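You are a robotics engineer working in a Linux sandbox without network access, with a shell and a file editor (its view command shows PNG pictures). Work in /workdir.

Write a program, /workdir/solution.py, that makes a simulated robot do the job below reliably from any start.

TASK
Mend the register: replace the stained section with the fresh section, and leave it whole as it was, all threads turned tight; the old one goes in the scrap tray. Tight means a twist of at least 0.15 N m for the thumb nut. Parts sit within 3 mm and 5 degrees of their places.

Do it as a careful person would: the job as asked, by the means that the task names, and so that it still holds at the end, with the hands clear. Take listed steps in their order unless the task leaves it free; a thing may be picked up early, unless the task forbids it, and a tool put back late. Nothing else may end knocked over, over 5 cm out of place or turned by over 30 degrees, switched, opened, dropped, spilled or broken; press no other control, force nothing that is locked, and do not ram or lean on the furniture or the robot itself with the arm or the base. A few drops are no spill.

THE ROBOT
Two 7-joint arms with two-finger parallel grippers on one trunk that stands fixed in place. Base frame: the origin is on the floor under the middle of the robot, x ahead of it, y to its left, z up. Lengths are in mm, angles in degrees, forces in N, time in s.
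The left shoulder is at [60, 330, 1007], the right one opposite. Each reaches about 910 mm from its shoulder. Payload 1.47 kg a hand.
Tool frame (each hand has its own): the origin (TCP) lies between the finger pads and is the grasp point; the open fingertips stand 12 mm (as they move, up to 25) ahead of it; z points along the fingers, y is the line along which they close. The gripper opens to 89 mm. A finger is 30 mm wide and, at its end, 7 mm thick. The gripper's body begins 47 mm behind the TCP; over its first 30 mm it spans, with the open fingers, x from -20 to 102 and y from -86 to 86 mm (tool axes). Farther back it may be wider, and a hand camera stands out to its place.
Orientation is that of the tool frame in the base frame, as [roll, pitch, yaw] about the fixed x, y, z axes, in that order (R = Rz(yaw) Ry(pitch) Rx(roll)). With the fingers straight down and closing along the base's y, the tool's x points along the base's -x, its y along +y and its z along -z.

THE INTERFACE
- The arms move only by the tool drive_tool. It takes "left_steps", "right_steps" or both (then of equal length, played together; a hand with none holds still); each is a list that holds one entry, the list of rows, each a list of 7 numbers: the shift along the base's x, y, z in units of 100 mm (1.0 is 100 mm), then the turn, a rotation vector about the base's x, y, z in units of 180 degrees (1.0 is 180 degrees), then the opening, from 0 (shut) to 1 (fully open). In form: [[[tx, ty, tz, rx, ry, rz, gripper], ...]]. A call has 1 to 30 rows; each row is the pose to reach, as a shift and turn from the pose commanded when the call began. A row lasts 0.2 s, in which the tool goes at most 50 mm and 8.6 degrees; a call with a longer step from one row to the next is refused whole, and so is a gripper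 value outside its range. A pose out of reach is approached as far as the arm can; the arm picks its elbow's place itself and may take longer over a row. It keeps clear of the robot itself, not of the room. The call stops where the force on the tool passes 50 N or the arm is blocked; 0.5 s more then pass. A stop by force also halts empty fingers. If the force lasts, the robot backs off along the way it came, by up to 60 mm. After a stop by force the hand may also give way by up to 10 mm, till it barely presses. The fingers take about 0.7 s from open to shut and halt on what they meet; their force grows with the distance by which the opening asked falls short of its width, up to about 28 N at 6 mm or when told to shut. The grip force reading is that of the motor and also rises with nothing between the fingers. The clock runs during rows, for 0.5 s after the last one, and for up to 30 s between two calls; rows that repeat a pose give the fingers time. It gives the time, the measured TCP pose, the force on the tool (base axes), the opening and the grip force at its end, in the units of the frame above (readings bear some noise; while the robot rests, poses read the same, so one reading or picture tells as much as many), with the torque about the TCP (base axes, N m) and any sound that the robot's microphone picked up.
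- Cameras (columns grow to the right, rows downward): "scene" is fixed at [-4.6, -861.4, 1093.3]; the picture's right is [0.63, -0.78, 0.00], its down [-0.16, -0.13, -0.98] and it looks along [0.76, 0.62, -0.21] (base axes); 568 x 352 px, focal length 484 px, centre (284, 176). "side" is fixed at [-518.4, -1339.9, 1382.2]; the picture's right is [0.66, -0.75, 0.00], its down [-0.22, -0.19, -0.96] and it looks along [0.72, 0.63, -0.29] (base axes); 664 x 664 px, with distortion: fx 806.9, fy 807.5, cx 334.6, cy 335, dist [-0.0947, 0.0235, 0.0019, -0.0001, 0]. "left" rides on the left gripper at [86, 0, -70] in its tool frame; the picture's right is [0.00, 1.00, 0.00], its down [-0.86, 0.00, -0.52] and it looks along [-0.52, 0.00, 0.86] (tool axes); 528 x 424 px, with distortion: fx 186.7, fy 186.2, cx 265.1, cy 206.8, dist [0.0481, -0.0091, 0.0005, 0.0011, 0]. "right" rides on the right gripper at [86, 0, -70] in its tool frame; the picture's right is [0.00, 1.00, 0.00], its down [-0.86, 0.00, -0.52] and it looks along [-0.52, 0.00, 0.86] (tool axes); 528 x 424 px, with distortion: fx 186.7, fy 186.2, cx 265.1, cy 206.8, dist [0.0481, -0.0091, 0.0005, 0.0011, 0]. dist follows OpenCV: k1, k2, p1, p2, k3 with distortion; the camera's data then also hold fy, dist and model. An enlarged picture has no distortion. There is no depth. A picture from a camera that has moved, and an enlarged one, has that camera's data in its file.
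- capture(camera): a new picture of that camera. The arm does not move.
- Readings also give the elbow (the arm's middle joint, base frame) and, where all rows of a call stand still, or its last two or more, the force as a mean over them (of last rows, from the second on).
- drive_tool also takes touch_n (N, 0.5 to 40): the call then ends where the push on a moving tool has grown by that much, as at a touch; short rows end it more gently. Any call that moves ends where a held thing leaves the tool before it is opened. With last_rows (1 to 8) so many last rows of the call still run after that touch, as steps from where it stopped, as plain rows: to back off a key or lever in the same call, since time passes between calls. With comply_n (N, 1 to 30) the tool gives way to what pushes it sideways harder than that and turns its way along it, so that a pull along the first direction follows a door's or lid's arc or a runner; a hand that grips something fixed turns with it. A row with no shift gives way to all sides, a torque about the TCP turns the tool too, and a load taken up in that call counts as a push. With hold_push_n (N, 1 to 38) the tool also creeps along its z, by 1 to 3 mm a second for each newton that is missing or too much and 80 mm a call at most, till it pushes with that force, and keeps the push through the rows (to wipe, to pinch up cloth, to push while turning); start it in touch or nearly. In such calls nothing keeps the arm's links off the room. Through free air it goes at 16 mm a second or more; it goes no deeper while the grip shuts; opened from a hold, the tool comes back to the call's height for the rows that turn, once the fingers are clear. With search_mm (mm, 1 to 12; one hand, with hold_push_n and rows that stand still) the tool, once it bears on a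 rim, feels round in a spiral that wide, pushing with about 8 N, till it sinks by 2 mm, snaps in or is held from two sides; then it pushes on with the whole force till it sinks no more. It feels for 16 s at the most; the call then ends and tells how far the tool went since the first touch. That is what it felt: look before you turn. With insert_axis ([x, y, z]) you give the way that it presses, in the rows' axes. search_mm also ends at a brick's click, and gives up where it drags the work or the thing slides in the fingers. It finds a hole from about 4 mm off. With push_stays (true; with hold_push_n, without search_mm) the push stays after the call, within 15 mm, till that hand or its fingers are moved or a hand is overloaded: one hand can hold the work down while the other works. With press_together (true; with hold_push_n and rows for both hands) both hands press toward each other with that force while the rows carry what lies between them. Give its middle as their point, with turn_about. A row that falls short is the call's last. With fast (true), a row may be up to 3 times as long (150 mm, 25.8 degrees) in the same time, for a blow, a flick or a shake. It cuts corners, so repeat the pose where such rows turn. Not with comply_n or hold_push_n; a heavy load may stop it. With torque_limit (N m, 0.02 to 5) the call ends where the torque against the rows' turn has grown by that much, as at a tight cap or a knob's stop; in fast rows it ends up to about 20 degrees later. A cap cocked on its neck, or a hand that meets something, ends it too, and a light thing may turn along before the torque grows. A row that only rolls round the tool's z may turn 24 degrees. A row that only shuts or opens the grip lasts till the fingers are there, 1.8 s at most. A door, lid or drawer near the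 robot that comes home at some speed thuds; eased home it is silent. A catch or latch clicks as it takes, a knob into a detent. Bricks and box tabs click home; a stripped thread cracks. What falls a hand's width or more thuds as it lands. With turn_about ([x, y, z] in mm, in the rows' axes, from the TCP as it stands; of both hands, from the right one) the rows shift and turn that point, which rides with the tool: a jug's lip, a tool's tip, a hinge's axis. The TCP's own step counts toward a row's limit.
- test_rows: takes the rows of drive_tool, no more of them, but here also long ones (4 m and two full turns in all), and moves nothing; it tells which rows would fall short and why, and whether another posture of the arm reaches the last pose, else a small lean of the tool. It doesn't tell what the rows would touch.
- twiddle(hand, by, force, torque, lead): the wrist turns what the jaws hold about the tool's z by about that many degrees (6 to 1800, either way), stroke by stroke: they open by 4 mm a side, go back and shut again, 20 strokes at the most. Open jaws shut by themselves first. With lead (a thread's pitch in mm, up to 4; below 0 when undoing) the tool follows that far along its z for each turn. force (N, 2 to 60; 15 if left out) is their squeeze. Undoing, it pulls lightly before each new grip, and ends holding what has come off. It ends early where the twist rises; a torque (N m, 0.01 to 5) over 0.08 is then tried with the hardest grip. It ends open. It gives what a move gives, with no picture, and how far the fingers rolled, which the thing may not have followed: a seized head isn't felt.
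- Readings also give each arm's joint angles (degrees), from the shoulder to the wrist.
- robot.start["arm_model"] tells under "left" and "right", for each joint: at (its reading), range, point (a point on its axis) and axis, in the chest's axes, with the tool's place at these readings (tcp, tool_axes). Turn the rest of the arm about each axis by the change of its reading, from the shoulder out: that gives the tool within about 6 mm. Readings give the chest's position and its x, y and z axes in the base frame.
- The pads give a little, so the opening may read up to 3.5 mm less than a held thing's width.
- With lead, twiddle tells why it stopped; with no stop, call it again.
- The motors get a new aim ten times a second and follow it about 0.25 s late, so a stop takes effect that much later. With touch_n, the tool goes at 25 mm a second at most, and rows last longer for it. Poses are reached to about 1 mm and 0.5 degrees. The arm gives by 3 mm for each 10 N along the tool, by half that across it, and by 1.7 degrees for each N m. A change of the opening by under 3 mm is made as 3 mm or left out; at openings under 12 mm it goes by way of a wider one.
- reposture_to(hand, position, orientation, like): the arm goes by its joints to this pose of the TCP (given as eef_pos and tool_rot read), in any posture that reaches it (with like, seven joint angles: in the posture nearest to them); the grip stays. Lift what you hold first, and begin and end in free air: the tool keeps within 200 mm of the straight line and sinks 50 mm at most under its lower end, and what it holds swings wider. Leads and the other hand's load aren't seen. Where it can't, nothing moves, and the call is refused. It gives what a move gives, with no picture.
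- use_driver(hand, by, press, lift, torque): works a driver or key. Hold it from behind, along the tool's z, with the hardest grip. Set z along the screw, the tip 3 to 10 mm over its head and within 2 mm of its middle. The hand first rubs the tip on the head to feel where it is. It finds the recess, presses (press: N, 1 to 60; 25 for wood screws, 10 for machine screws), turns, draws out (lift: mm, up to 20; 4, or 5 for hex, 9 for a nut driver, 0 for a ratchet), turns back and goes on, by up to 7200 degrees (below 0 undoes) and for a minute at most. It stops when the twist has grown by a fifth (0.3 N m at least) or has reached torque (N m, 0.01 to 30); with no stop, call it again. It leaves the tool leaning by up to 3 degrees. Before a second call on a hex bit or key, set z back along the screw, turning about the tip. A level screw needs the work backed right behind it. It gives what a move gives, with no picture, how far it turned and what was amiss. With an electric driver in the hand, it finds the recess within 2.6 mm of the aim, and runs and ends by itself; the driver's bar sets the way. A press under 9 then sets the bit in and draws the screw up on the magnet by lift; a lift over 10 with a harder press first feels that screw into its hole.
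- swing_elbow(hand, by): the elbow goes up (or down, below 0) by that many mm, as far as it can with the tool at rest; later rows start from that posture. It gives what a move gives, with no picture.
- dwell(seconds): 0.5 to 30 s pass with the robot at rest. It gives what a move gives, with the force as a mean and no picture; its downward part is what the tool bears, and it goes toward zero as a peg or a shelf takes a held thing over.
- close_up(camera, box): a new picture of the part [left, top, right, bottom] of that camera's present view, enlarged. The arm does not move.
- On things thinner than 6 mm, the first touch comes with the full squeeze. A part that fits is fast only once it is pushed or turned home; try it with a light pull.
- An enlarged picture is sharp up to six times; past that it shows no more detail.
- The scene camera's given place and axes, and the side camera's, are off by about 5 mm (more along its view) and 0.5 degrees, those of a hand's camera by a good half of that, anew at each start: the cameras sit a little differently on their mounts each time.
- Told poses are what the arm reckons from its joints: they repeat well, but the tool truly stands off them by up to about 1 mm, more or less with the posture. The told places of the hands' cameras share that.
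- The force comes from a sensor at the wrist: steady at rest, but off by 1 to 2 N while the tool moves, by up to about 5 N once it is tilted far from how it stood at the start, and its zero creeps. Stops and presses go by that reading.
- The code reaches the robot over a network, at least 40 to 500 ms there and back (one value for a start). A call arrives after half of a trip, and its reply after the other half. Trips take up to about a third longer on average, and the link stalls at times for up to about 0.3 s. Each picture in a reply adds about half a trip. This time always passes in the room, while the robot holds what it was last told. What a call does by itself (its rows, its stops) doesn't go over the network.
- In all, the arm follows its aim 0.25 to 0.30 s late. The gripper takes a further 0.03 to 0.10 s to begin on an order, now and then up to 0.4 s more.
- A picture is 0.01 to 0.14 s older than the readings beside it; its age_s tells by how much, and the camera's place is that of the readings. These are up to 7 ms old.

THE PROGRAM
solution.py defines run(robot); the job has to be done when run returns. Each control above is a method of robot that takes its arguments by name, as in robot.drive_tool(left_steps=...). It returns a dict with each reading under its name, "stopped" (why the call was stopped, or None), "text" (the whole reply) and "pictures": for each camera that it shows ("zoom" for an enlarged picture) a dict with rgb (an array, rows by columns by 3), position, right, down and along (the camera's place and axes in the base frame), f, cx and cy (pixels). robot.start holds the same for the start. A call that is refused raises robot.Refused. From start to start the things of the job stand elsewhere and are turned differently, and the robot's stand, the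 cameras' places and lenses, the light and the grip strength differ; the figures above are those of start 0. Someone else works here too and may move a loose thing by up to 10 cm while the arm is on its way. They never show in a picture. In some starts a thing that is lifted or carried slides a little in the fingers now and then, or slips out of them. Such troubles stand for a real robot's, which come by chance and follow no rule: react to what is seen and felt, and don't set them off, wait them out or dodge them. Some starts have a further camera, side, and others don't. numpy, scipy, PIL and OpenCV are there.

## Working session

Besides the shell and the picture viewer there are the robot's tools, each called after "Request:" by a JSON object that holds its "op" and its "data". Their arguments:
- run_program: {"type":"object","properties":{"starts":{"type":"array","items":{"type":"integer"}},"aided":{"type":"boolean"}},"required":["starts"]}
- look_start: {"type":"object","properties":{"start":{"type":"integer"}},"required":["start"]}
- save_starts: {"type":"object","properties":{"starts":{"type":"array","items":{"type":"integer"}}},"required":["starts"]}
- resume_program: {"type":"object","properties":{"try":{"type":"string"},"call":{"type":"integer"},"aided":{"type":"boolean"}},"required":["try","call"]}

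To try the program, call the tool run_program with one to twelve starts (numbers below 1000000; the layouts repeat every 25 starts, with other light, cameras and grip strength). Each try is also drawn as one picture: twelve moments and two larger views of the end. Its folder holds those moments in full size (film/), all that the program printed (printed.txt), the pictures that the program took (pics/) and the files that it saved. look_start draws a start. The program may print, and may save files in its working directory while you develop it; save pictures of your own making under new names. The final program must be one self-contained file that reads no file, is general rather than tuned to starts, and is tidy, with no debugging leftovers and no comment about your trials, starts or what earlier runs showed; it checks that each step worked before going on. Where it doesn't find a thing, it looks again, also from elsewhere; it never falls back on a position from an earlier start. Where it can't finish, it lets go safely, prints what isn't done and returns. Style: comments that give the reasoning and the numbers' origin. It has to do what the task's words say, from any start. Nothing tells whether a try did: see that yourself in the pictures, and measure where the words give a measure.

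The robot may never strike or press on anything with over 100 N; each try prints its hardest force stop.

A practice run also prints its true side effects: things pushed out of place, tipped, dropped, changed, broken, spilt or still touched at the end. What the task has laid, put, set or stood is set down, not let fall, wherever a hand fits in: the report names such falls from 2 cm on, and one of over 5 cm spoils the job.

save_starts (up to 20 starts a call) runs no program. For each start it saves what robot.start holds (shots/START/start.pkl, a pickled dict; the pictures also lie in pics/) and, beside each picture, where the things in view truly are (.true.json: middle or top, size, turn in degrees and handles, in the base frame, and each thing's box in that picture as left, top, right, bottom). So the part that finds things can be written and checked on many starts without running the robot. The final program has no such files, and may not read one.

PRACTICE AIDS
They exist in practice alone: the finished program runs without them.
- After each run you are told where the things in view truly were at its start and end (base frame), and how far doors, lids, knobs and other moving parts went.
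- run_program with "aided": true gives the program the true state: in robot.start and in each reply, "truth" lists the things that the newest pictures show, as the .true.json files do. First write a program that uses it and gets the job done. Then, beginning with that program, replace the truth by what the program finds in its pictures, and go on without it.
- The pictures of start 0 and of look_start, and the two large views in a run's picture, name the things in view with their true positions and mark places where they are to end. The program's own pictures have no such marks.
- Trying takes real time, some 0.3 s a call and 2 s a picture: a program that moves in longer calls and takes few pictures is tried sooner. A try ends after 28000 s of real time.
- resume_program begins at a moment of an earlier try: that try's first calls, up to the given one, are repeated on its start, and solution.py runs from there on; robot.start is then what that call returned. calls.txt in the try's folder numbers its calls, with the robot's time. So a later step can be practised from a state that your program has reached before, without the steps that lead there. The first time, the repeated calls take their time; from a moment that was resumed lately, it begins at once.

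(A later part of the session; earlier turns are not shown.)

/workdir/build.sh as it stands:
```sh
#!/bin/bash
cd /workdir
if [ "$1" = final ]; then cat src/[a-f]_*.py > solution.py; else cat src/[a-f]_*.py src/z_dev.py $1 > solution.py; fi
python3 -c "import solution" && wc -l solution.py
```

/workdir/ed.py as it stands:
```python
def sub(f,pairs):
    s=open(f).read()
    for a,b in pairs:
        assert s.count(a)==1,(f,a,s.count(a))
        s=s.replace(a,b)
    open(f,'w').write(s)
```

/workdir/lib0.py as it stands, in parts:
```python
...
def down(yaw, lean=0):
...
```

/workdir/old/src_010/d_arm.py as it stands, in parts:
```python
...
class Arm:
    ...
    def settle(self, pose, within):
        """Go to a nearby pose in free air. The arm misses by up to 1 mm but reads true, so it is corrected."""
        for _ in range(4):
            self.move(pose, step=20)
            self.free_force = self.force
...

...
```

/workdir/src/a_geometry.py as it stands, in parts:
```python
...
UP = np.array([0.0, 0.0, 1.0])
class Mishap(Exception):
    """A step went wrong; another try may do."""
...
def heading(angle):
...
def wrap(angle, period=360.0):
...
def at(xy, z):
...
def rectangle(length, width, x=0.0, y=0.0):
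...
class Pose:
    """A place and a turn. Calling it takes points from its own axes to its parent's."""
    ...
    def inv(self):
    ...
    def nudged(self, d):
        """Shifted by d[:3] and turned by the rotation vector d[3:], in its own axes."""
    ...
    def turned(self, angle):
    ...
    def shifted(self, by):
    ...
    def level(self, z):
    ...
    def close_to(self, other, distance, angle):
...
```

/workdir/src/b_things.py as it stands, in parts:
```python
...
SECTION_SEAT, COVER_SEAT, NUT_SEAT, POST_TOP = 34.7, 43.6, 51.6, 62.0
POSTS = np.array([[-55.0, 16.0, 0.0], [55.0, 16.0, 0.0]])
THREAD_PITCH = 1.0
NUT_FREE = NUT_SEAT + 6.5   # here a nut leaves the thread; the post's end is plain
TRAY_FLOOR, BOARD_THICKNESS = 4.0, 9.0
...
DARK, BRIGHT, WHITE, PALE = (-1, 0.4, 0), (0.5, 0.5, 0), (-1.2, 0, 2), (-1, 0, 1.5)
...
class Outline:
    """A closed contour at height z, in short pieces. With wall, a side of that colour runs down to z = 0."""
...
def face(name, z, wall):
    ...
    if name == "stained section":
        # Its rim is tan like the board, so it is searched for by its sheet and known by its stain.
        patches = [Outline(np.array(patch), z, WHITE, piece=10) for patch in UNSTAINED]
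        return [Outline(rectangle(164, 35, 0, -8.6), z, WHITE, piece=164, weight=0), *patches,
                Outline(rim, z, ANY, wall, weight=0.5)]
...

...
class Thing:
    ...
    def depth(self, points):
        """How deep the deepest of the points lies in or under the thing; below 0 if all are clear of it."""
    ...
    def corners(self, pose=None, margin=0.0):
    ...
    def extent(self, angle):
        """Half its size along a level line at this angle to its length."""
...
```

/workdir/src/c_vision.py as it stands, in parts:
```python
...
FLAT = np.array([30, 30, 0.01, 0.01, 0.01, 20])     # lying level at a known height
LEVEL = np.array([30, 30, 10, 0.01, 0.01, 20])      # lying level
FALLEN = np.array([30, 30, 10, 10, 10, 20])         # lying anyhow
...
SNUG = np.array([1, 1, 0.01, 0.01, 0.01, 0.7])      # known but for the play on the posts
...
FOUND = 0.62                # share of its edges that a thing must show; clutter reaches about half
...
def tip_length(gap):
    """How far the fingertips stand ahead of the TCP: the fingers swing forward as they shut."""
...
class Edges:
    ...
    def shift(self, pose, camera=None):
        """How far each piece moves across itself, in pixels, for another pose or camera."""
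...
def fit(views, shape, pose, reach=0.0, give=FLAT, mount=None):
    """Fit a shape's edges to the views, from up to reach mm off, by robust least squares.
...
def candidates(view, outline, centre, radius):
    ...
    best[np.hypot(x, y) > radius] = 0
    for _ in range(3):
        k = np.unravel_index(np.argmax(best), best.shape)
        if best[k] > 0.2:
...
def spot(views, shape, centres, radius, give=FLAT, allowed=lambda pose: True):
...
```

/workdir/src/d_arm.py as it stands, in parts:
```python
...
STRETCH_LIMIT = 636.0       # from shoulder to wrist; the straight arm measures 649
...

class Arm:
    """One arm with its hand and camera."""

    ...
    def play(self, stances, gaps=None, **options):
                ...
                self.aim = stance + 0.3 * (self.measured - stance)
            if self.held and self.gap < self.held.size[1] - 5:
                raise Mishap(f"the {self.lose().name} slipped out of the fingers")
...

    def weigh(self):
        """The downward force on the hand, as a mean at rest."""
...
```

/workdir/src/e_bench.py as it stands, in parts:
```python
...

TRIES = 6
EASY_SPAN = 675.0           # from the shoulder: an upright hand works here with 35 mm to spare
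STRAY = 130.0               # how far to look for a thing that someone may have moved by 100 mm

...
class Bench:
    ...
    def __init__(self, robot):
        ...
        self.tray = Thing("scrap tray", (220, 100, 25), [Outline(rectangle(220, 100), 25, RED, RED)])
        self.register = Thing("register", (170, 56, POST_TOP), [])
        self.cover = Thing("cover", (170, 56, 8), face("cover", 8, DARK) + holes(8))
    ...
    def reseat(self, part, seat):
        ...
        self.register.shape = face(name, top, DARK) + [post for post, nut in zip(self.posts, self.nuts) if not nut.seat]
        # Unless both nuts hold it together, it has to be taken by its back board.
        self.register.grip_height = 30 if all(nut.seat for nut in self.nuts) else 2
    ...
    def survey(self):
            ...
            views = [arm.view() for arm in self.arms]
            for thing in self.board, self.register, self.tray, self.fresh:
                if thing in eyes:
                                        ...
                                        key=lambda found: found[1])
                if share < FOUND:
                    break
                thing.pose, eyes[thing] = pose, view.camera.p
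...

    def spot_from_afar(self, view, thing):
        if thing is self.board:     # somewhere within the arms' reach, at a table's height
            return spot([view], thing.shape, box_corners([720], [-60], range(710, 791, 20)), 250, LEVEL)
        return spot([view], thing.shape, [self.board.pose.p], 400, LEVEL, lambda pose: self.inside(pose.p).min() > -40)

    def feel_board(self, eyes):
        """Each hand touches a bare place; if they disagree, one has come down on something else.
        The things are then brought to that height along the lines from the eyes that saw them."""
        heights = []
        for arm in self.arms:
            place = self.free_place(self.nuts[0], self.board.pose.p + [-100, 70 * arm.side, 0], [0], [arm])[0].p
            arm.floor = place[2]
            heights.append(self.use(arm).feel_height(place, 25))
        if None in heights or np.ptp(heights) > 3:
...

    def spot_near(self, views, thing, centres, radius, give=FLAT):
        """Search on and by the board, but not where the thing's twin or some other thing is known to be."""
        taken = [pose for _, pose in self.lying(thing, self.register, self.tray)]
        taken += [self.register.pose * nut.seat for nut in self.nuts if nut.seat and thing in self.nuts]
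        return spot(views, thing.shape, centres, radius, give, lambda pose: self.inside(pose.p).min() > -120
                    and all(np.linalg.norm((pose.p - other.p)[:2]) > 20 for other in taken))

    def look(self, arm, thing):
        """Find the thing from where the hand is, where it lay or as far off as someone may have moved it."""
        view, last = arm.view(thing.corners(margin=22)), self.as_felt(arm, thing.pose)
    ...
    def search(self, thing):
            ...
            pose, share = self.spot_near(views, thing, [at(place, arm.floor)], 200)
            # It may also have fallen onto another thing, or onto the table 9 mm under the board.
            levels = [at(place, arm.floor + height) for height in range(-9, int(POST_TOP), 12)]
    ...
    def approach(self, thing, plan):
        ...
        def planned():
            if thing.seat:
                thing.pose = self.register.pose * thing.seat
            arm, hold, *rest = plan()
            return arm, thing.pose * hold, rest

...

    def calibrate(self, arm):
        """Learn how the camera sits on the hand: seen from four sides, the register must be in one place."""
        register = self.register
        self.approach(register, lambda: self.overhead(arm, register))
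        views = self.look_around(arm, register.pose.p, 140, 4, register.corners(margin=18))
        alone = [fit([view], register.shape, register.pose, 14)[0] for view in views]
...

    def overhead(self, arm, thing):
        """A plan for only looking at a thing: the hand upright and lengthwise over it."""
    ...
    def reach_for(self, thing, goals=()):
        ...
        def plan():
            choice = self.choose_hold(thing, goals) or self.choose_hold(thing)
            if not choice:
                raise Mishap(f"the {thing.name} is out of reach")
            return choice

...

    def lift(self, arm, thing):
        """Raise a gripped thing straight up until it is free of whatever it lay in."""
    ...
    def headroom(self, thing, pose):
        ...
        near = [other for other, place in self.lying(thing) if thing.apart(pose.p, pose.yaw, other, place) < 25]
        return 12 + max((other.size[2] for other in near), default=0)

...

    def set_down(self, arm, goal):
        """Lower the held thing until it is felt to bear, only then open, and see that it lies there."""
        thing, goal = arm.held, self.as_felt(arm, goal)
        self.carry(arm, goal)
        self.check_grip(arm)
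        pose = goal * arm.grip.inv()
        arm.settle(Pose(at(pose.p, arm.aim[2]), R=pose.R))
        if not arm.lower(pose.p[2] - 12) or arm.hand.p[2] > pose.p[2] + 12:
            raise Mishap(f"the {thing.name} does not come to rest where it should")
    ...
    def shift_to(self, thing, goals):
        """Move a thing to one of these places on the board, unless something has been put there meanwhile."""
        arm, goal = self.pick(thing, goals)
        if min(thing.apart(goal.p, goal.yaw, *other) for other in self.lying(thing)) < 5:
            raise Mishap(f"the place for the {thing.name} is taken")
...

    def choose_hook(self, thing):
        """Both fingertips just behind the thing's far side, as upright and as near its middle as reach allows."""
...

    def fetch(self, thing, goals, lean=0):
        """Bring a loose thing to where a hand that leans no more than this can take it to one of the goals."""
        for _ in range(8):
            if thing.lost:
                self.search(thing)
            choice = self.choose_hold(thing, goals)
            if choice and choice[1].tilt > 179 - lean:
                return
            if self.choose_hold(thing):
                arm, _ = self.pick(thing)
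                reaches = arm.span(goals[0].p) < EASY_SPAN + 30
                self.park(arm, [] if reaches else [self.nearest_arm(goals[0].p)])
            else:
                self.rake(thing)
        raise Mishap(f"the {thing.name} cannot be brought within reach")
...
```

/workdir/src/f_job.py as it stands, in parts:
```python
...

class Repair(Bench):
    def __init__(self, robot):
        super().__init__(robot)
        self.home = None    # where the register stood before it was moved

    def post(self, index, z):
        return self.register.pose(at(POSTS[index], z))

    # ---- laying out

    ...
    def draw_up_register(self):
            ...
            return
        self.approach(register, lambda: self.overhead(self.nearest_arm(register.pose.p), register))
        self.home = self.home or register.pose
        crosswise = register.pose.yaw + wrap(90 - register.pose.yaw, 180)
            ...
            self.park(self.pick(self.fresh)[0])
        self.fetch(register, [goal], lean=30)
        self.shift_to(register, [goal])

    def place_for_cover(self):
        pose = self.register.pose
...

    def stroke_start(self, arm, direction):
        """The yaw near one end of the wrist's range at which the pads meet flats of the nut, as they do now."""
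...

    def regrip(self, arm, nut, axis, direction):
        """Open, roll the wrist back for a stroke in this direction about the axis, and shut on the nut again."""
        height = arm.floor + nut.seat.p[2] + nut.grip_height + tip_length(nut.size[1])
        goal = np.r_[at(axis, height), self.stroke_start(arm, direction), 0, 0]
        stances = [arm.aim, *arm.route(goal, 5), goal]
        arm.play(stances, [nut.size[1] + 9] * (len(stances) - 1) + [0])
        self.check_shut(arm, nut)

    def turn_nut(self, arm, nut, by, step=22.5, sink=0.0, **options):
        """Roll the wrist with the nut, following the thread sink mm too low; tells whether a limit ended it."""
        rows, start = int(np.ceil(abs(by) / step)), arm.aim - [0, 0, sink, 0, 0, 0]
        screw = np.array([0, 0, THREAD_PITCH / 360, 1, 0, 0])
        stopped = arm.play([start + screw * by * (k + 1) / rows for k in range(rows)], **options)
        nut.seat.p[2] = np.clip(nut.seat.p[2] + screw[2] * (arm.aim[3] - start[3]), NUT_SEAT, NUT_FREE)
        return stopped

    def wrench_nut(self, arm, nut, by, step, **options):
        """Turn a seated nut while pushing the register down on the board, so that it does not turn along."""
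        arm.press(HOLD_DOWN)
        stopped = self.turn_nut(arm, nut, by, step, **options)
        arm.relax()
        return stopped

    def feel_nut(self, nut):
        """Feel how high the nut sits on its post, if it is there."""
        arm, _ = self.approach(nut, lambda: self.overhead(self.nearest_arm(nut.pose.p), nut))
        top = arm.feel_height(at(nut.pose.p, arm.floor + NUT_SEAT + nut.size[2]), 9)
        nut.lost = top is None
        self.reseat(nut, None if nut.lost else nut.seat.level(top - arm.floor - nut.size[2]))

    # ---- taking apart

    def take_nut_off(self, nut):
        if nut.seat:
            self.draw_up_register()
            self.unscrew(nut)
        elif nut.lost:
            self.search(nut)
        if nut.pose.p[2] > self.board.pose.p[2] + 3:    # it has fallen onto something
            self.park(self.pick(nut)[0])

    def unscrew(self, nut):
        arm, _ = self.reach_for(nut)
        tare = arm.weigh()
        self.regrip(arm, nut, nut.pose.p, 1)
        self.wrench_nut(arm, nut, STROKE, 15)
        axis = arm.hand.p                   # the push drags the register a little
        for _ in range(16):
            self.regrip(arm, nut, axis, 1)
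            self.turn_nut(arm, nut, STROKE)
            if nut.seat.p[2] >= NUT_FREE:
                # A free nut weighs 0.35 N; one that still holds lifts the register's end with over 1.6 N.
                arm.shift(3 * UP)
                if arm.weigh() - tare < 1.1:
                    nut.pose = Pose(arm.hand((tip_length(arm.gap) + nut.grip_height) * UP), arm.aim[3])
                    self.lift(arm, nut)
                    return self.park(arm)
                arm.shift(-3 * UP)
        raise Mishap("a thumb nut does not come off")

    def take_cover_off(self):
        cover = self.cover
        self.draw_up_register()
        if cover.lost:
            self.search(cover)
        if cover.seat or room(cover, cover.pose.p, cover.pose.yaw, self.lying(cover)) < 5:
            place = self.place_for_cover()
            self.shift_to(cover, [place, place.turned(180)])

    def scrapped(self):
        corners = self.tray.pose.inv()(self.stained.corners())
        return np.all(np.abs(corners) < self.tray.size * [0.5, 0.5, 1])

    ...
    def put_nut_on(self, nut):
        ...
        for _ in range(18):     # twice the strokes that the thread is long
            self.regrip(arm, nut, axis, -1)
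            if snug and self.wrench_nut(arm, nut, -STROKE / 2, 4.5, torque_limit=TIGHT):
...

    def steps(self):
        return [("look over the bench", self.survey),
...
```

```bash
cd /workdir && python3 - <<'E'
from ed import sub
def cut(f,a,b,new):
    s=open(f).read(); i=s.index(a); j=s.index(b,i); open(f,'w').write(s[:i]+new+s[j:])
sub('src/b_things.py',[
('''so it is searched for by its sheet and known by its stain.''','''so it is searched for by its clean end and known by its stain.'''),
('''Outline(rectangle(164, 35, 0, -8.6), z, WHITE, piece=164, weight=0)''','''Outline(rectangle(52, 35, 56, -8.6), z, WHITE, piece=52, weight=0)''')])
sub('src/c_vision.py',[("    for _ in range(3):\n        k = np.unravel","    for _ in range(4):\n        k = np.unravel")])
sub('src/d_arm.py',[('''class Arm:
''','''def finger_points(gap, play):
    """The ends and flanks of the fingers, 2 mm oversize, as they shut by this play a side to the gap.

    A finger is 8.5 mm thick at its tip, 15 mm from 9 mm up, and flares out from 42 mm up."""
    profile = [(1 - play, 0), (0, 0), (5, 0), (10.5, 0), (14, 9), (17, 9), *product((0, 8, 17), (25, 42)),
               *((17 + flare, 42 + flare) for flare in range(5, 35, 5))]
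    return np.array([(x, side * (gap / 2 + play + out), tip_length(gap) - up)
                     for x in np.linspace(-17, 17, 7) for side in (-1, 1) for out, up in profile])


class Arm:
'''),
('''    def weigh(self):''','''    def feel_for_hole(self):
        """Feel round in a spiral until the held part sinks, and push it lightly as far as it goes."""
        self.play([self.aim] * 3, hold_push_n=6, search_mm=4)

    def weigh(self):'''),
("self.gap < self.held.size[1] - 5","self.gap < 0.6 * self.held.size[1]"),
])
f='src/e_bench.py'
sub(f,[("TRIES = 6","TRIES = 8"),
('''        self.register = Thing("register"''','''        self.board.blocks = [(0, 0, 620, 330, -1), (0, 0, np.inf, np.inf, -1 - BOARD_THICKNESS)]
        self.tray.blocks = [(0, 0, 220, 100, TRAY_FLOOR), *((x, 0, 6, 100, 25) for x in (-107, 107)),
                            *((0, y, 220, 6, 25) for y in (-47, 47))]
        self.register = Thing("register"'''),
('''        # Unless both nuts hold''','''        self.register.blocks = [(0, 0, 170, 56, top), *((x, y, 6, 6, POST_TOP) for x, y, _ in POSTS),
                                *((*nut.seat.p[:2], 24, 24, nut.seat.p[2] + 11) for nut in self.nuts if nut.seat)]
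        # Unless both nuts hold'''),
("for thing in self.board, self.register, self.tray, self.fresh:","for thing in self.register, self.board, self.tray, self.fresh:"),
("        self.approach(register, lambda: self.overhead(arm, register))\n","        self.inspect(register, arm)\n"),
])
cut(f,"    def spot_from_afar","    def feel_board",'''    def spot_from_afar(self, view, thing):
        """The register is the plainest to see, so its height tells the board from the table's edges."""
        ahead = 720, -60
        if thing is self.register:
            return spot([view], thing.shape, [at(ahead, z) for z in range(710, 791, 20)], 500, LEVEL)
        height = self.register.pose.p[2]
        if thing is self.board:
            return spot([view], thing.shape, [at(ahead, height + doubt) for doubt in (-10, 0, 10)], 250, LEVEL,
                        lambda pose: abs(pose.p[2] - height) < 18)
        return spot([view], thing.shape, [self.board.pose.p, at(self.board.pose.p, height)], 400, LEVEL,
                    lambda pose: self.inside(pose.p).min() > -40)

''')
cut(f,"    def spot_near","    def look(",'''    def spot_near(self, views, thing, centres, radius, give=FLAT):
        """Search on and by the board, but not where the thing's twin or some other thing is known to be."""
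        def allowed(pose):
            middle = pose(thing.size[2] / 2 * UP)
            return self.inside(middle).min() > -120 and all(other.depth(middle) < 0 for other, _ in self.lying(thing))

        return spot(views, thing.shape, centres, radius, give, allowed)

''')
cut(f,"            # It may also have fallen onto","            if share < FOUND:\n                places.append",'''            if share < 0.9:
                # It may have fallen onto or against something, or off the board. Freer fits have to show more.
                levels = [at(place, arm.floor + height) for height in np.arange(-BOARD_THICKNESS, POST_TOP, 15)]
                fallen, fallen_share = self.spot_near(views, thing, levels, 160, LEVEL if thing in self.nuts else FALLEN)
                if fallen_share - 0.08 > share:
                    pose, share = fallen, fallen_share - 0.08
''')
sub(f,[('''    def calibrate(self''','''    def inspect(self, thing, arm=None):
        """Only look at a thing, with this or the nearer hand upright and lengthwise over it."""
        def plan():
            looker = arm or self.nearest_arm(thing.pose.p)
            roll, holds = np.clip(looker.roll(), -60, 60), [upright(50 * UP, turn) for turn in (0, 180)]
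            return looker, min(holds, key=lambda hold: abs(looker.roll(thing.pose * hold) - roll))

        return self.approach(thing, plan)[0]

    def calibrate(self''')])
cut(f,"    def overhead","    def lift(",'''    def fingers_fit(self, thing, hand, gap, play):
        points = hand(finger_points(gap, play))
        return all(other.depth(points) < -0.5 for other, _ in [(self.board, None), *self.lying(thing)])

    def holds(self, thing, exact):
        """Grips across the thing, the plainest first: a cost, the roll that the pads give it, and the hand's pose on it.

        Far things are reached by leaning the hand, hemmed-in ones by taking them nearer an end or higher up,
        and sloping ones by canting the hand toward their slope. Not all of these set a thing down exactly."""
        if exact and thing.pose.tilt > 3:
            return
        slope = np.degrees(np.arcsin(thing.pose.R.apply([0, 1, 0])[2]))
        if thing in self.nuts:
            turns, alongs = range(0, 360, 30), [0] if exact else [-8, 0, 8]
        else:
            turns, alongs = (0, 180), range(-40, 41, 20) if exact or thing is self.register else range(-60, 61, 20)
        skews = [slope - np.sign(slope) * cant for cant in (0, 10, 20, 30) if cant <= abs(slope)]
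        grips = [(12 * abs(lean) + 0.3 * lean ** 2 + 5 * abs(along) + 0.5 * skew ** 2 + 120 * higher,
                  turn, along, lean, skew, higher)
                 for turn, along, lean, skew, higher in product(turns, alongs, range(-10, 31, 5), skews, (0, 3))]
        low_edge = Pose([0, -np.sign(slope) * thing.size[1] / 2, thing.grip_height + 6])
        for cost, turn, along, lean, skew, higher in sorted(grips):
            roll = low_edge.nudged([0, 0, 0, -skew, 0, 0]) * low_edge.inv()
            yield cost, roll, roll * tips_at(np.array([along, 0, thing.grip_height + higher]), turn, lean, thing.size[1])

    def choose_hold(self, thing, goals=()):
        """The plainest grip that an arm can take now and keep at one of the goals: arm, hold, roll and goal."""
        least, choice = np.inf, None
        for cost, roll, hold in self.holds(thing, exact=bool(goals or thing.seat)):
            if cost > least:
                break
            pose = thing.pose * hold
            cost += 150 * sum(pose.close_to(other, 10, 8) for other in self.blocked)
            for arm, goal in product(self.arms, goals or [thing.pose]):
                stretch = max(arm.stretch(pose), arm.stretch(goal * hold))
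                if stretch <= STRETCH_LIMIT:
                    rolls = np.array([arm.roll(pose), arm.roll(goal * hold)])
                    strain = max(stretch - 590, 0) + 2 * np.maximum(np.abs(rolls) - 150, 0).sum()
                    total = cost + strain + 0.05 * (np.linalg.norm(pose.p - arm.hand.p) + abs(rolls[0] - arm.roll()))
                    if total < least and (thing.seat or self.fingers_fit(thing, pose, thing.size[1], PLAY)):
                        least, choice = total, (arm, hold, roll, goal)
        return choice

    def descend(self, arm, thing, pose, gap):
        """Come down to a pose at the thing, by touch from above its tallest neighbour; tells if that was cut short."""
        top = max(thing.corners()[:, 2].max() + 12, arm.floor + self.headroom(thing, thing.pose))
        arm.aim_gap = gap
        self.blocked.append(pose)
        arm.settle(pose.shifted((top - pose(finger_points(gap, 0))[:, 2].min()) * UP))
        touched = arm.lower(pose.p[2])
        if touched and arm.hand.p[2] > pose.p[2] + 3:
            thing.lost = thing.pose.tilt > 3
            raise Mishap(f"the fingers met something on their way to the {thing.name}")
        self.blocked.pop()
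        return touched

    def reach_for(self, thing, goals=()):
        """Bring the open fingers down on either side of a thing; gives the arm and the goal that suits its grip."""
        def plan():
            choice = self.choose_hold(thing, goals) or self.choose_hold(thing)
            if not choice:
                raise Mishap(f"the fingers cannot get at the {thing.name}")
            return choice

        arm, pose, roll, goal = self.approach(thing, plan)
        if goals and goal not in goals:
            raise Mishap(f"no hand reaches both the {thing.name} and its place")
        play = PLAY if arm.mount.any() else PLAY + 8        # wider while the camera is uncertain
        self.descend(arm, thing, pose, thing.size[1] + 2 * play)
        thing.pose = thing.pose * roll
        return arm, goal

    def check_shut(self, arm, thing):
        """The opening may read well under the thing's width: the pads give, and may hold it aslant."""
        if not 0.7 * thing.size[1] < arm.gap < thing.size[1] + 3:
            thing.lost = not thing.seat
            raise Mishap(f"the {thing.name} is not between the fingers")

    def pick(self, thing, goals=()):
        arm, goal = self.reach_for(thing, goals)
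        arm.fingers(0)
        self.check_shut(arm, thing)
        self.lift(arm, thing)
        return arm, goal

''')
sub(f,[("STRAY = 130.0 ","PLAY = 6.0                  # between a thing and each open finger\nSTRAY = 130.0 "),
("        return 12 + max((other.size[2] for other in near), default=0)","        return 12 + max([0, *(other.corners()[:, 2].max() - self.board.pose.p[2] for other in near)])")])
cut(f,"    def choose_hook","    def fetch",'''    def choose_shove(self, thing):
        """Where to set both fingertips behind the thing, as upright and as near the middle of a side as reach
        and room allow, to slide it toward more of both. Gives the arm, its pose on the thing, the gap and the way."""
        arm, heights = self.nearest_arm(thing.pose.p), thing.corners()[:, 2]
        options = []
        for turn in 0, 90, 180, 270:
            ahead, breadth = thing.pose.level(heights.min()).turned(turn), 2 * thing.extent(turn + 90)
            # The fingers' friction lets the way stray by 30 degrees.
            ways = np.array([55 * heading(ahead.yaw + stray) for stray in (0, -10, 10, -20, 20, -30, 30)])
            merits, gap = self.merit(thing, ahead.p + ways, thing.pose.yaw, [arm]), max(0.28 * breadth, 12)
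            for lean, aside in product(range(0, 56, 5), np.linspace(-0.33, 0.33, 9) * breadth):
                # Leaning fingers have to pass the thing's upper edge on their way down.
                behind = 3 + (np.ptp(heights) - 3) * np.tan(np.radians(lean)) + 15 * np.cos(np.radians(lean))
                pose = ahead * tips_at(np.array([-thing.extent(turn) - behind, aside, 3.0]), 0, lean, gap)
                cost = 30 * max(arm.stretch(pose) - STRETCH_LIMIT, 0) + lean + abs(aside) - 10 * merits.max()
                cost += 0 if self.fingers_fit(thing, pose, gap, 0) else 1000
                options.append((cost, arm, thing.pose.inv() * pose, gap, ways[np.argmax(merits)]))
        return min(options, key=lambda option: option[0])[1:]

    def shove(self, thing):
        """Slide a thing that lies too far off, or too close to another, to be gripped."""
        arm, pose, gap, way = self.approach(thing, lambda: self.choose_shove(thing))
        if self.choose_hold(thing):     # from close by, there turns out to be no need
            return
        if self.descend(arm, thing, pose, gap):
            arm.shift(1.5 * UP)
        start = arm.hand.p
        arm.shift(way, step=5, touch_n=8)
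        thing.pose, thing.lost = thing.pose.shifted(at(arm.hand.p - start, 0)), thing.pose.tilt > 3
        arm.shift(-0.08 * way + 6 * UP)
        arm.rise()

''')
sub(f,[("self.rake(thing)","self.shove(thing)"),
('''        for _ in range(8):
            if thing.lost:''','''        if thing.seat:
            return
        for _ in range(8):
            if thing.lost:''')])

f='src/f_job.py'
cut(f,"TIGHT = ","\n\nclass Repair",'''TIGHT = 0.19        # the 0.15 asked for, and twice that noise
WELL_TIGHT = 0.26   # what is aimed at; from about 0.3 on, the pads slip round the nut
# Left alone, the register turns with a nut from a twist of 0.15 on, and each newton of push holds it for
# 0.04 more. Arm and pads yield 0.6 mm to a newton, so a hand that is aimed this much too low pushes enough.
LIGHT_PUSH, FIRM_PUSH = 2.5, 5.0
''')
sub(f,[("        self.approach(register, lambda: self.overhead(self.nearest_arm(register.pose.p), register))\n","        self.inspect(register)\n"),
("        arm, _ = self.approach(nut, lambda: self.overhead(self.nearest_arm(nut.pose.p), nut))\n","        arm = self.inspect(nut)\n"),
])
cut(f,"    def stroke_start","    def feel_nut",'''    def regrip(self, arm, nut, axis, direction):
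        """Ease the push, open, roll the wrist back for a stroke in this direction, and shut on two flats again."""
        height = arm.floor + nut.seat.p[2] + nut.grip_height + tip_length(nut.size[1])
        yaw = arm.mid_yaw(axis) - direction * STROKE / 2
        goal = np.r_[at(axis, height), yaw + wrap(arm.aim[3] - yaw, 30), 0, 0]
        stances = np.array([arm.aim, arm.aim, *arm.route(goal, 5), goal])
        stances[:, 2] = height
        arm.play(stances, [arm.aim_gap] + [nut.size[1] + 9] * (len(stances) - 2) + [0])
        self.check_shut(arm, nut)

    def turn_nut(self, arm, nut, by, push=0.0, **options):
        """Push, and roll the wrist with the nut along its thread; tells whether a limit ended that."""
        # A stop takes effect 0.3 s late, so the last turns go at half the pace that a row allows.
        rows = int(np.ceil(abs(by) / (22.5 if nut.seat.p[2] > NUT_SEAT + 1.5 else 12)))
        start, screw = arm.aim - [0, 0, push, 0, 0, 0], np.array([0, 0, THREAD_PITCH / 360, 1, 0, 0])
        stopped = arm.play([start + screw * angle for angle in np.linspace(0, by, rows + 1)], **options)
        nut.seat.p[2] = np.clip(nut.seat.p[2] + screw[2] * (arm.aim[3] - start[3]), NUT_SEAT, NUT_FREE)
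        return stopped

    def tighten(self, arm, nut, axis):
        """Turn a seated nut on in steps that each add about 0.04 to the twist; gives the most that was felt."""
        arm.fingers(nut.size[1] + 9)
        tare, twists = arm.twist, [0.0]
        self.regrip(arm, nut, axis, -1)
        arm.shift(-FIRM_PUSH * UP)
        while len(twists) <= 10 and twists[-1] < WELL_TIGHT:
            self.turn_nut(arm, nut, -12)
            twists.append(arm.twist - tare)
        arm.shift(FIRM_PUSH * UP)
        return max(twists)

''')
cut(f,"    def take_nut_off","    def steps(",'''    def take_nut_off(self, nut):
        if nut.seat:
            self.draw_up_register()
            self.unscrew(nut)
        elif nut.lost:
            self.search(nut)
        if nut.pose.p[2] > self.board.pose.p[2] + 3:    # it has fallen onto something
            self.park(self.pick(nut)[0])

    def unscrew(self, nut):
        arm, _ = self.reach_for(nut)
        tare, axis, seated = arm.weigh(), nut.pose.p, True
        for _ in range(18):     # twice the strokes that the thread is long
            self.regrip(arm, nut, axis, 1)
            self.turn_nut(arm, nut, STROKE, FIRM_PUSH if seated else 0)
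            seated = abs(arm.twist) > SEATED
            if nut.seat.p[2] >= NUT_FREE and not seated:
                # A free nut weighs 0.35 N; one that still holds lifts the register's end with over 1.6 N.
                arm.shift(3 * UP)
                if arm.weigh() - tare < 1.1:
                    nut.pose = Pose(arm.hand((tip_length(arm.gap) + nut.grip_height) * UP), arm.aim[3])
                    self.lift(arm, nut)
                    return self.park(arm)
        raise Mishap("a thumb nut does not come off")

    def take_cover_off(self):
        cover = self.cover
        if cover.seat:
            self.draw_up_register()
        elif cover.lost:
            self.search(cover)
        if cover.seat or room(cover, cover.pose.p, cover.pose.yaw, self.lying(cover)) < 5:
            place = self.place_for_cover()
            self.shift_to(cover, [place, place.turned(180)])

    def scrapped(self):
        """Whether the stained section lies wholly inside the tray."""
        tray, stained = self.tray, self.stained
        return not stained.seat and np.all(np.abs(tray.pose.inv()(stained.corners())) < tray.size * [0.5, 0.5, 1])

    def scrap_stained(self):
        stained, tray = self.stained, self.tray
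        if stained.seat:
            self.draw_up_register()
        elif stained.lost:
            self.search(stained)
        self.inspect(tray)
        goals = [tray.pose.turned(turn).shifted(TRAY_FLOOR * UP) for turn in (0, 180)]
        if not self.scrapped():
            self.fetch(stained, goals, lean=30)
            arm, goal = self.pick(stained, goals)
            if not tray.pose.close_to(goals[0], 12, 6):
                raise Mishap("the scrap tray has been moved")
            self.set_down(arm, goal)
            self.look(arm, tray)
        if not self.scrapped():
            raise Mishap("the stained section is not in the scrap tray")

    # ---- putting together

    def measure_posts(self, arm, indices):
        """Refine the register's pose by its posts, on which the layers lie with 0.8 mm of play."""
        posts = [self.posts[k] for k in indices]
        views = arm.details([self.register.pose(at(post.foot, (post.z + POST_TOP) / 2)) for post in posts])
        pose, share = fit(views, posts, self.register.pose, 0, SNUG if len(posts) > 1 else np.r_[SNUG[:5], 0.01])
        if share >= FOUND:
            self.register.pose = pose
        return share

    def take_up(self, part, seats, indices):
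        """Pick up a part for one of these seats. A load hides the posts, so the hand measures them first."""
        def goals():
            return [self.register.pose * seat for seat in seats]

        self.fetch(part, [], lean=30)       # it may have fallen against the register
        self.draw_up_register()
        arm = self.inspect(self.register, self.fetch(part, goals()))
        if not self.workable():
            raise Mishap("the register has been moved")
        self.measure_posts(arm, indices)
        return self.pick(part, goals())[0]

    def slip_over_posts(self, arm, goal):
        """Lower the held part over the posts to its goal. It may catch on their tips, and on a shoulder lower down."""
        pose = self.line_up(arm, goal)
        on_tips = pose.p[2] + arm.floor + POST_TOP - goal.p[2]
        too_low, too_high = pose.p[2] - 4, min(on_tips - 2, pose.p[2] + 3.5)
        arm.lower(too_low - 3)
        for _ in range(3):
            if arm.hand.p[2] > too_high:
                arm.feel_for_hole()
        if not too_low < arm.hand.p[2] < too_high:
            raise Mishap(f"the {arm.held.name} does not go over the posts")

    def put_plate_on(self, plate, height):
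        seat = Pose(height * UP)
        arm = self.take_up(plate, [seat], (0, 1))
        self.slip_over_posts(arm, self.register.pose * seat)
        self.let_go(arm)
        self.reseat(plate, seat)
        if not self.look(arm, self.register) or self.measure_posts(arm, (0, 1)) < 0.35:
            self.reseat(plate, None)
            plate.lost = True
            raise Mishap(f"the posts do not show through the {plate.name}")

    def start_nut(self, nut):
        """Set the nut on the plain end of its post, with the wrist wound back, and give it its first turn."""
        index = self.nuts.index(nut)
        seat = Pose(at(POSTS[index], NUT_FREE))
        arm = self.take_up(nut, [seat.turned(turn) for turn in (0, 120, 240)], [index])
        place = self.register.pose(seat.p)
        self.slip_over_posts(arm, Pose(place, (upright(place, arm.mid_yaw(place) + STROKE / 2) * arm.grip).yaw))
        if np.hypot(*arm.grip.p[:2]) > 2.5:
            raise Mishap("the thumb nut has slid off the wrist's axis")
        arm.held = None
        self.reseat(nut, seat)
        self.turn_nut(arm, nut, -STROKE, LIGHT_PUSH if arm.force[2] < TOUCH else 0)
        nut.pose = arm.hand * arm.grip
        return arm

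    def put_nut_on(self, nut):
        if nut.seat:
            self.draw_up_register()
            self.feel_nut(nut)
        arm = self.reach_for(nut)[0] if nut.seat else self.start_nut(nut)
        for _ in range(18):     # twice the strokes that the thread is long
            self.regrip(arm, nut, nut.pose.p, -1)
            seated = self.turn_nut(arm, nut, -STROKE, LIGHT_PUSH, torque_limit=SEATED) or arm.twist > SEATED
            if seated and self.tighten(arm, nut, nut.pose.p) >= TIGHT:
                break
        else:
            raise Mishap("a thumb nut does not come tight")
        self.clear_hands()
        self.feel_nut(nut)
        if nut.lost or nut.seat.p[2] > NUT_SEAT + 2:
            self.take_nut_off(nut)
            raise Mishap("a thumb nut was not down on the cover")

''')
sub(f,[('''    def post(self, index, z):
        return self.register.pose(at(POSTS[index], z))

''',''),
("        self.fetch(register, [goal], lean=30)\n        self.shift_to(register, [goal])\n\n    def place","        self.shift_to(register, [goal])\n\n    def place"),
("                self.fetch(register, [goal], lean=30)\n",""),
("def regrip(self, arm, nut, axis, direction)","def regrip(self, arm, nut, direction)"),
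("        yaw = arm.mid_yaw(axis) - direction * STROKE / 2\n        goal = np.r_[at(axis, height)","        yaw = arm.mid_yaw(nut.pose.p) - direction * STROKE / 2\n        goal = np.r_[at(nut.pose.p, height)"),
("def tighten(self, arm, nut, axis)","def tighten(self, arm, nut)"),("self.regrip(arm, nut, axis, -1)","self.regrip(arm, nut, -1)"),
("tare, axis, seated = arm.weigh(), nut.pose.p, True","tare, seated = arm.weigh(), True"),("self.regrip(arm, nut, axis, 1)","self.regrip(arm, nut, 1)"),
("self.regrip(arm, nut, nut.pose.p, -1)","self.regrip(arm, nut, -1)"),("self.tighten(arm, nut, nut.pose.p)","self.tighten(arm, nut)"),
])
f='src/e_bench.py'
sub(f,[('''    def set_down(self, arm, goal):''','''    def line_up(self, arm, goal):
        """Hold the thing exactly over its goal; gives the pose in which the hand will have it there."""
        self.carry(arm, goal)
        self.check_grip(arm)
        pose = goal * arm.grip.inv()
        arm.settle(Pose(at(pose.p, arm.aim[2]), R=pose.R))
        return pose

    def set_down(self, arm, goal):'''),
('''        thing, goal = arm.held, self.as_felt(arm, goal)
        self.carry(arm, goal)
        self.check_grip(arm)
        pose = goal * arm.grip.inv()
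        arm.settle(Pose(at(pose.p, arm.aim[2]), R=pose.R))
''','''        thing, goal = arm.held, self.as_felt(arm, goal)
        pose = self.line_up(arm, goal)
'''),
('''        arm, goal = self.pick(thing, goals)
        if min(thing.apart''','''        self.fetch(thing, goals, lean=30)
        arm, goal = self.pick(thing, goals)
        if min(thing.apart'''),
('''        """Bring a loose thing to where a hand that leans no more than this can take it to one of the goals."""
        if thing.seat:
            return
''','''        """Get a thing to lie level where a hand that leans no more than this can take it to a goal; gives that arm."""
'''),
('''            choice = self.choose_hold(thing, goals)
            if choice and choice[1].tilt > 179 - lean:
                return
''','''            choice = self.choose_hold(thing, goals)
            if choice and choice[1].tilt > 179 - lean and thing.pose.tilt <= 3:
                return choice[0]
'''),
('''                reaches = arm.span(goals[0].p) < EASY_SPAN + 30
                self.park(arm, [] if reaches else [self.nearest_arm(goals[0].p)])''',
'''                self.park(arm, [self.nearest_arm(goal.p) for goal in goals if arm.span(goal.p) > EASY_SPAN + 30])'''),
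('''        for _ in range(8):
            if thing.lost:
                self.search(thing)
''','''        for _ in range(8):
            if thing.seat:
                thing.pose = self.register.pose * thing.seat
            elif thing.lost:
                self.search(thing)
'''),
])
E
./build.sh; cat mock.py
```

```text
1544 solution.py
"""kinematic mock: checks logic, row limits and room on all layouts"""
import pickle,glob,sys
from lay import layout
from PIL import Image
exec(''.join(open(f).read() for f in sorted(glob.glob('src/[a-f]_*.py'))))
np.set_printoptions(precision=1,suppress=True,linewidth=200)
import json,os
BOARDS={0:(700,-200,-98),2:(775,0,-90),5:(735,-90,-92),6:(784,-20,-92),8:(700,20,-86),13:(700,-90,-95),17:(690,40,-83),18:(720,-5,-92),21:(730,20,-90)}
if os.path.exists('boards.json'): BOARDS.update({int(k):v for k,v in json.load(open('boards.json')).items()})
class Mock:
    class Refused(Exception): pass
    def __init__(s,n):
        s.start=pickle.load(open(f'shots/{n}/start.pkl','rb')); s.o={k:v for k,v in s.start.items() if k!='pictures'}; s.t=0; s.turn=0; s.calls=0; s.worst=0; s.roll=0
    def drive_tool(s,**k):
        a='left' if 'left_steps' in k else 'right'; arm=[x for x in s.job.arms if x.name==a][0]; o=s.o; J=s.job
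        P=Pose(o[a+'_eef_pos'],R=Rot.from_euler('xyz',o[a+'_tool_rot'],degrees=True)); last=P; o['stopped']=None; s.calls+=1
        for r in k[a+'_steps'][0]:
            r=np.array(r); Q=Pose(P.p+100*r[:3],R=Rot.from_rotvec(180*r[3:6],degrees=True)*P.R)
            d=(last.R.inv()*Q.R).as_rotvec(degrees=True)
            assert np.linalg.norm(Q.p-last.p)<50 and (np.linalg.norm(d)<8.6 or (np.linalg.norm(d)<24 and np.hypot(*d[:2])<1 and np.linalg.norm(Q.p-last.p)<2)),(d,Q.p-last.p)
            last=Q; s.t+=.2; s.worst=max(s.worst,arm.stretch(Q))
            if 'torque_limit' in k:
                s.turn+=abs(d[2])
                if s.turn>2200:
                    o['stopped']='torque'
                    if k['torque_limit']>.2: s.turn=0
                    break
        g=r[6]*89
        if g==0: g=23 if (arm.held in J.nuts or o[a+'_finger_gap']<53) else 55
        if k.get('touch_n')==TOUCH:
            if arm.held:
                p=Q*arm.grip; z=arm.held.corners(p)[:,2].min(); sup=s.z0
                if arm.held is not J.register and J.register.apart(J.register.pose.p,J.register.pose.yaw,type('x',(),dict(extent=lambda a:0)),p)<0: sup+=NUT_SEAT+6.5 if arm.held in J.nuts else COVER_SEAT if arm.held is J.cover else SECTION_SEAT
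                if np.linalg.norm((p.p-J.tray.pose.p)[:2])<30: sup+=4
            else: z=Q.p[2]-tip_length(g); sup=s.z0+(62.6 if abs(g-12)<.1 and np.linalg.norm((Q.p-J.register.pose.p)[:2])<60 else 0)
            if z<sup: Q.p[2]+=sup-z; o['stopped']='touch'
        s.t+=.8
        o[a+'_eef_pos']=Q.p; o[a+'_tool_rot']=Q.R.as_euler('xyz',degrees=True); o[a+'_finger_gap']=g
        return o
def trial(n,rng=None):
    T=layout(n); m=Mock(n); J=m.job=Repair(m); z=m.z0=T['register back board']['foot_top_z'][0]; notes=[]; drawn=[]
    def survey():
        b=T.get('short work board'); b=BOARDS.get(n) or (*b['centre'][:2],b['yaw'])
        J.board.pose=Pose(at(b,z),b[2]); J.tray.pose=Pose(at(T['scrap tray']['top'],z),T['scrap tray']['yaw']+90)
        for t,nm in((J.register,'register back board'),(J.fresh,'fresh section')): t.pose=Pose(at(T[nm]['centre'],z),T[nm]['yaw'])
        while rng:
            t=[J.register,J.fresh,J.tray][rng.integers(3)]; p=t.pose.shifted(rng.uniform(30,100)*heading(rng.uniform(0,360))).turned(rng.uniform(-30,30))
            if min(t.apart(p.p,p.yaw,*o) for o in J.lying(t))>15 and J.inside(p.p).min()>40 and J.nearest_arm(p.p).span(p.p)<(835 if t is J.fresh else 780): t.pose=p; break
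        for t in J.board,*dict(J.lying()): drawn.append((t,t.pose,1))
        J.feel_board({})
    J.survey=survey
    def cal(arm): J.use(arm); arm.mount[0]=1e-3
    J.calibrate=cal; J.look=lambda *a,**k:True; J.check_grip=lambda *a,**k:True; J.glance=lambda *a,**k:True
    Arm.details=Arm.view=lambda *a,**k:None
    globals()['fit']=lambda v,s,p,*a,**k:(p,1.0)
    sd=J.set_down; rk=J.rake
    def set_down(arm,goal):
        t=arm.held; notes.append(f"{arm.name[0]}:{t.name[:3]} r{room(t,goal.p,goal.yaw,J.lying(t,J.tray if t is J.stained else None)):.0f} s{arm.span(goal.p):.0f}"+(f" L{180-arm.hand.tilt:.0f}" if arm.hand.tilt<179 else '')); drawn.append((t,goal,2)); sd(arm,goal)
    def rake(t): notes.append('RAKE'); rk(t)
    J.set_down=set_down; J.rake=rake
    try:
        for w,*st in J.steps(): J.persist(*st)
    except Stuck as e: notes.append('STUCK '+str(e))
    print(n,f't{m.t:.0f} n{m.calls} w{m.worst:.0f}',' | '.join(notes),flush=True)
    im=np.full((240,420,3),255,np.uint8)
    for t,p,w in drawn:
        c=p(np.c_[rectangle(*t.size[:2]),np.zeros(4)]); col=dict(w=(150,120,60),s=(200,0,0),r=(0,140,0),f=(0,0,255),c=(0,0,0),t=(220,160,0))[t.name[0]]
        cv2.polylines(im,[np.c_[(370-c[:,1])*.45,(990-c[:,0])*.45].astype(np.int32)],True,col,w)
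    cv2.putText(im,str(n),(5,20),0,.6,(0,0,0)); return im
if __name__=='__main__':
    rng=np.random.default_rng(int(sys.argv[1])) if len(sys.argv)>1 else None
    from multiprocessing import Pool
    ims=Pool(4).starmap(trial,[(n,rng and np.random.default_rng(int(sys.argv[1])*100+n)) for n in range(25)])
    Image.fromarray(np.vstack([np.hstack(ims[i*5:i*5+5]) for i in range(5)])).save('view/lay.png')
```

```bash
cd /workdir && python3 - <<'E'
from ed import sub
sub('src/d_arm.py',[('''and push it lightly as far as it goes."""
        self.play([self.aim] * 3, hold_push_n=6, search_mm=4)
''','''push it lightly as far as it goes, and ease off."""
        self.play([self.aim] * 3, hold_push_n=6, search_mm=4)
        self.move(self.hand)
''')])
sub('src/f_job.py',[("LIGHT_PUSH if arm.force[2] < TOUCH else 0","LIGHT_PUSH")])
sub('mock.py',[("""                    o['stopped']='torque'
                    if k['torque_limit']>.2: s.turn=0
""","""                    o['stopped']='torque'; s.turn=0
"""),
("        return o\n","        o[a+'_joint angles']=[0]*6+[45+arm.side*(arm.aim[3]+tot-arm.mid_yaw(Q.p))]; s.roll=max(s.roll,abs(o[a+'_joint angles'][6]-45))\n        o[a+'_ft_torque']=[0,0,o[a+'_ft_torque'][2]+.08 if abs(tot+12)<.1 and r[6]==0 else 0]\n        return o\n"),
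("last=P; o['stopped']=None","last=P; tot=0; o['stopped']=None"),("last=Q; s.t+=.2","last=Q; tot-=d[2]; s.t+=.2"),
("rk=J.rake","rk=J.shove"),("J.rake=rake","J.shove=rake"),("def rake(t): notes.append('RAKE'); rk(t)","def rake(t): p=t.pose.p; rk(t); notes.append(f'SHOVE {t.name[:3]} {(t.pose.p-p)[:2].round().astype(int)}')"),
("w{m.worst:.0f}'","w{m.worst:.0f} R{m.roll:.0f}'"),("' | '.join(notes)","' | '.join(x for x in notes if len(sys.argv)>2 or x[0]=='S' or 'L' in x or ' r-' in x or x.split()[1][1:].isdigit() and int(x.split()[1][1:])<15)"),("Pool(4)","Pool(2)")])
E
time python3 mock.py 2>&1 | cut -c1-220
```

```text
4 t572 n247 w633 R156 
0 t614 n262 w635 R167 SHOVE fre [-55  -5] | r:fre r40 s671 L15
1 t553 n229 w633 R148 l:fre r60 s676 L15
5 t576 n236 w640 R148 SHOVE fre [-41  37] | SHOVE fre [-41  37] | SHOVE fre [-17  52] | r:cov r13 s694
2 t602 n256 w636 R160 SHOVE fre [-53  14] | SHOVE fre [-55   5]
3 t581 n248 w634 R154 r:sta r69 s737 L10
8 t555 n232 w634 R156 l:fre r40 s674 L15 | r:sta r73 s715 L5
9 t598 n256 w619 R154 l:fre r41 s673 L10
10 t574 n244 w642 R154 
6 t602 n254 w636 R148 SHOVE fre [-54 -12] | SHOVE fre [-54 -12] | SHOVE fre [-55   7] | l:thu r11 s701
11 t592 n254 w633 R155 l:fre r43 s674 L5
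7 t598 n260 w627 R149 r:fre r41 s672 L5
12 t558 n235 w631 R148 l:fre r49 s675 L15
16 t603 n266 w613 R166 
17 t575 n245 w636 R154 r:sta r69 s715 L5
18 t569 n238 w637 R148 
13 t588 n251 w635 R155 SHOVE fre [-53  15]
19 t593 n256 w631 R153 l:fre r40 s698 L10
14 t600 n261 w635 R155 l:fre r40 s674 L10
20 t607 n260 w635 R159 r:fre r11 s665 L15 | r:sta r42 s714 L5
15 t593 n254 w630 R158 r:fre r31 s697 L10
24 t601 n261 w636 R155 r:fre r40 s672 L25 | r:sta r67 s720 L5
21 t583 n252 w636 R148 SHOVE fre [-55  -4] | SHOVE fre [-50 -22]
22 t596 n252 w631 R157 r:fre r26 s675 L20 | l:thu r14 s579
23 t573 n242 w634 R159 
real	0m20.787s
user	0m35.204s
sys	0m0.394s
```

```bash
cd /workdir && cat > /tmp/e3.py <<'E'
import sys; sys.path.insert(0,'/workdir')
from tv import *
class R: pass
for d in sorted(glob.glob('runs/*/fits.pkl')):
    run=d.split('/')[1]
    try:
        F=[f for f in fits(run) if 'afar' in f['who']]
        V=[load(run,f['views'][0]) for f in F[:2]]
    except Exception as e: continue
    if not V: continue
    n=int(run.split('start')[1]); r=R(); r.start=pickle.load(open(f'shots/{n%25}/start.pkl','rb')); J=Repair(r); out=[]; t=time.time()
    for th in J.register,J.board,J.tray,J.fresh:
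        res=[J.spot_from_afar(v,th) for v in V]; th.pose,q=max(res,key=lambda x:x[1]); out.append(f"{th.pose} {res[0][1]:.2f}/{res[1][1]:.2f}")
        if th.pose is None: break
    st=[l for l in open(f'runs/{run}/log.txt') if 'STATE' in l]
    print(run,st and round(eval(st[0].split('STATE')[1])['arms'][0][0]),*out,round(time.time()-t))
E
python3 /tmp/e3.py | sed 's/\.[0-9]\([ )]\)/\1/g'
```

```text
011_start0 747 (696 -175 748 y-46) 0.88/0.97 (718 -211 746 y81) 0.96/0.94 (743 -458 732 y171) 0.85/0.65 (801 13 748 y85) 0.98/0.93 7
011_start16 755 (722 -207 754 y-139) 0.87/0.92 (685 -173 758 y85) 0.91/0.82 (725 -416 747 y-5) 0.84/0.80 (606 -25 758 y170) 1.00/0.97 8
011_start2 758 (735 163 758 y-112) 0.74/0.71 (751 -36 761 y95) 0.85/1.00 (748 -189 751 y106) 0.99/0.97 (853 175 764 y-85) 0.86/0.74 8
011_start21 753 (674 146 751 y-55) 0.97/0.89 (716 0 758 y93) 0.84/0.88 (654 -138 751 y123) 0.69/0.93 (836 272 759 y95) 0.90/0.91 8
011_start5 748 (628 -16 748 y-115) 0.71/0.91 (695 -93 742 y92) 0.93/0.93 (709 -228 725 y29) 0.87/0.69 (815 61 751 y-102) 0.92/0.88 7
011_start9 741 (662 -63 745 y-112) 0.76/0.88 (698 -36 743 y84) 1.00/0.81 (730 -272 736 y174) 0.87/0.79 (753 85 745 y8) 0.94/1.00 9
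```

```bash
cd /workdir && ./build.sh
```

```text
1545 solution.py
```

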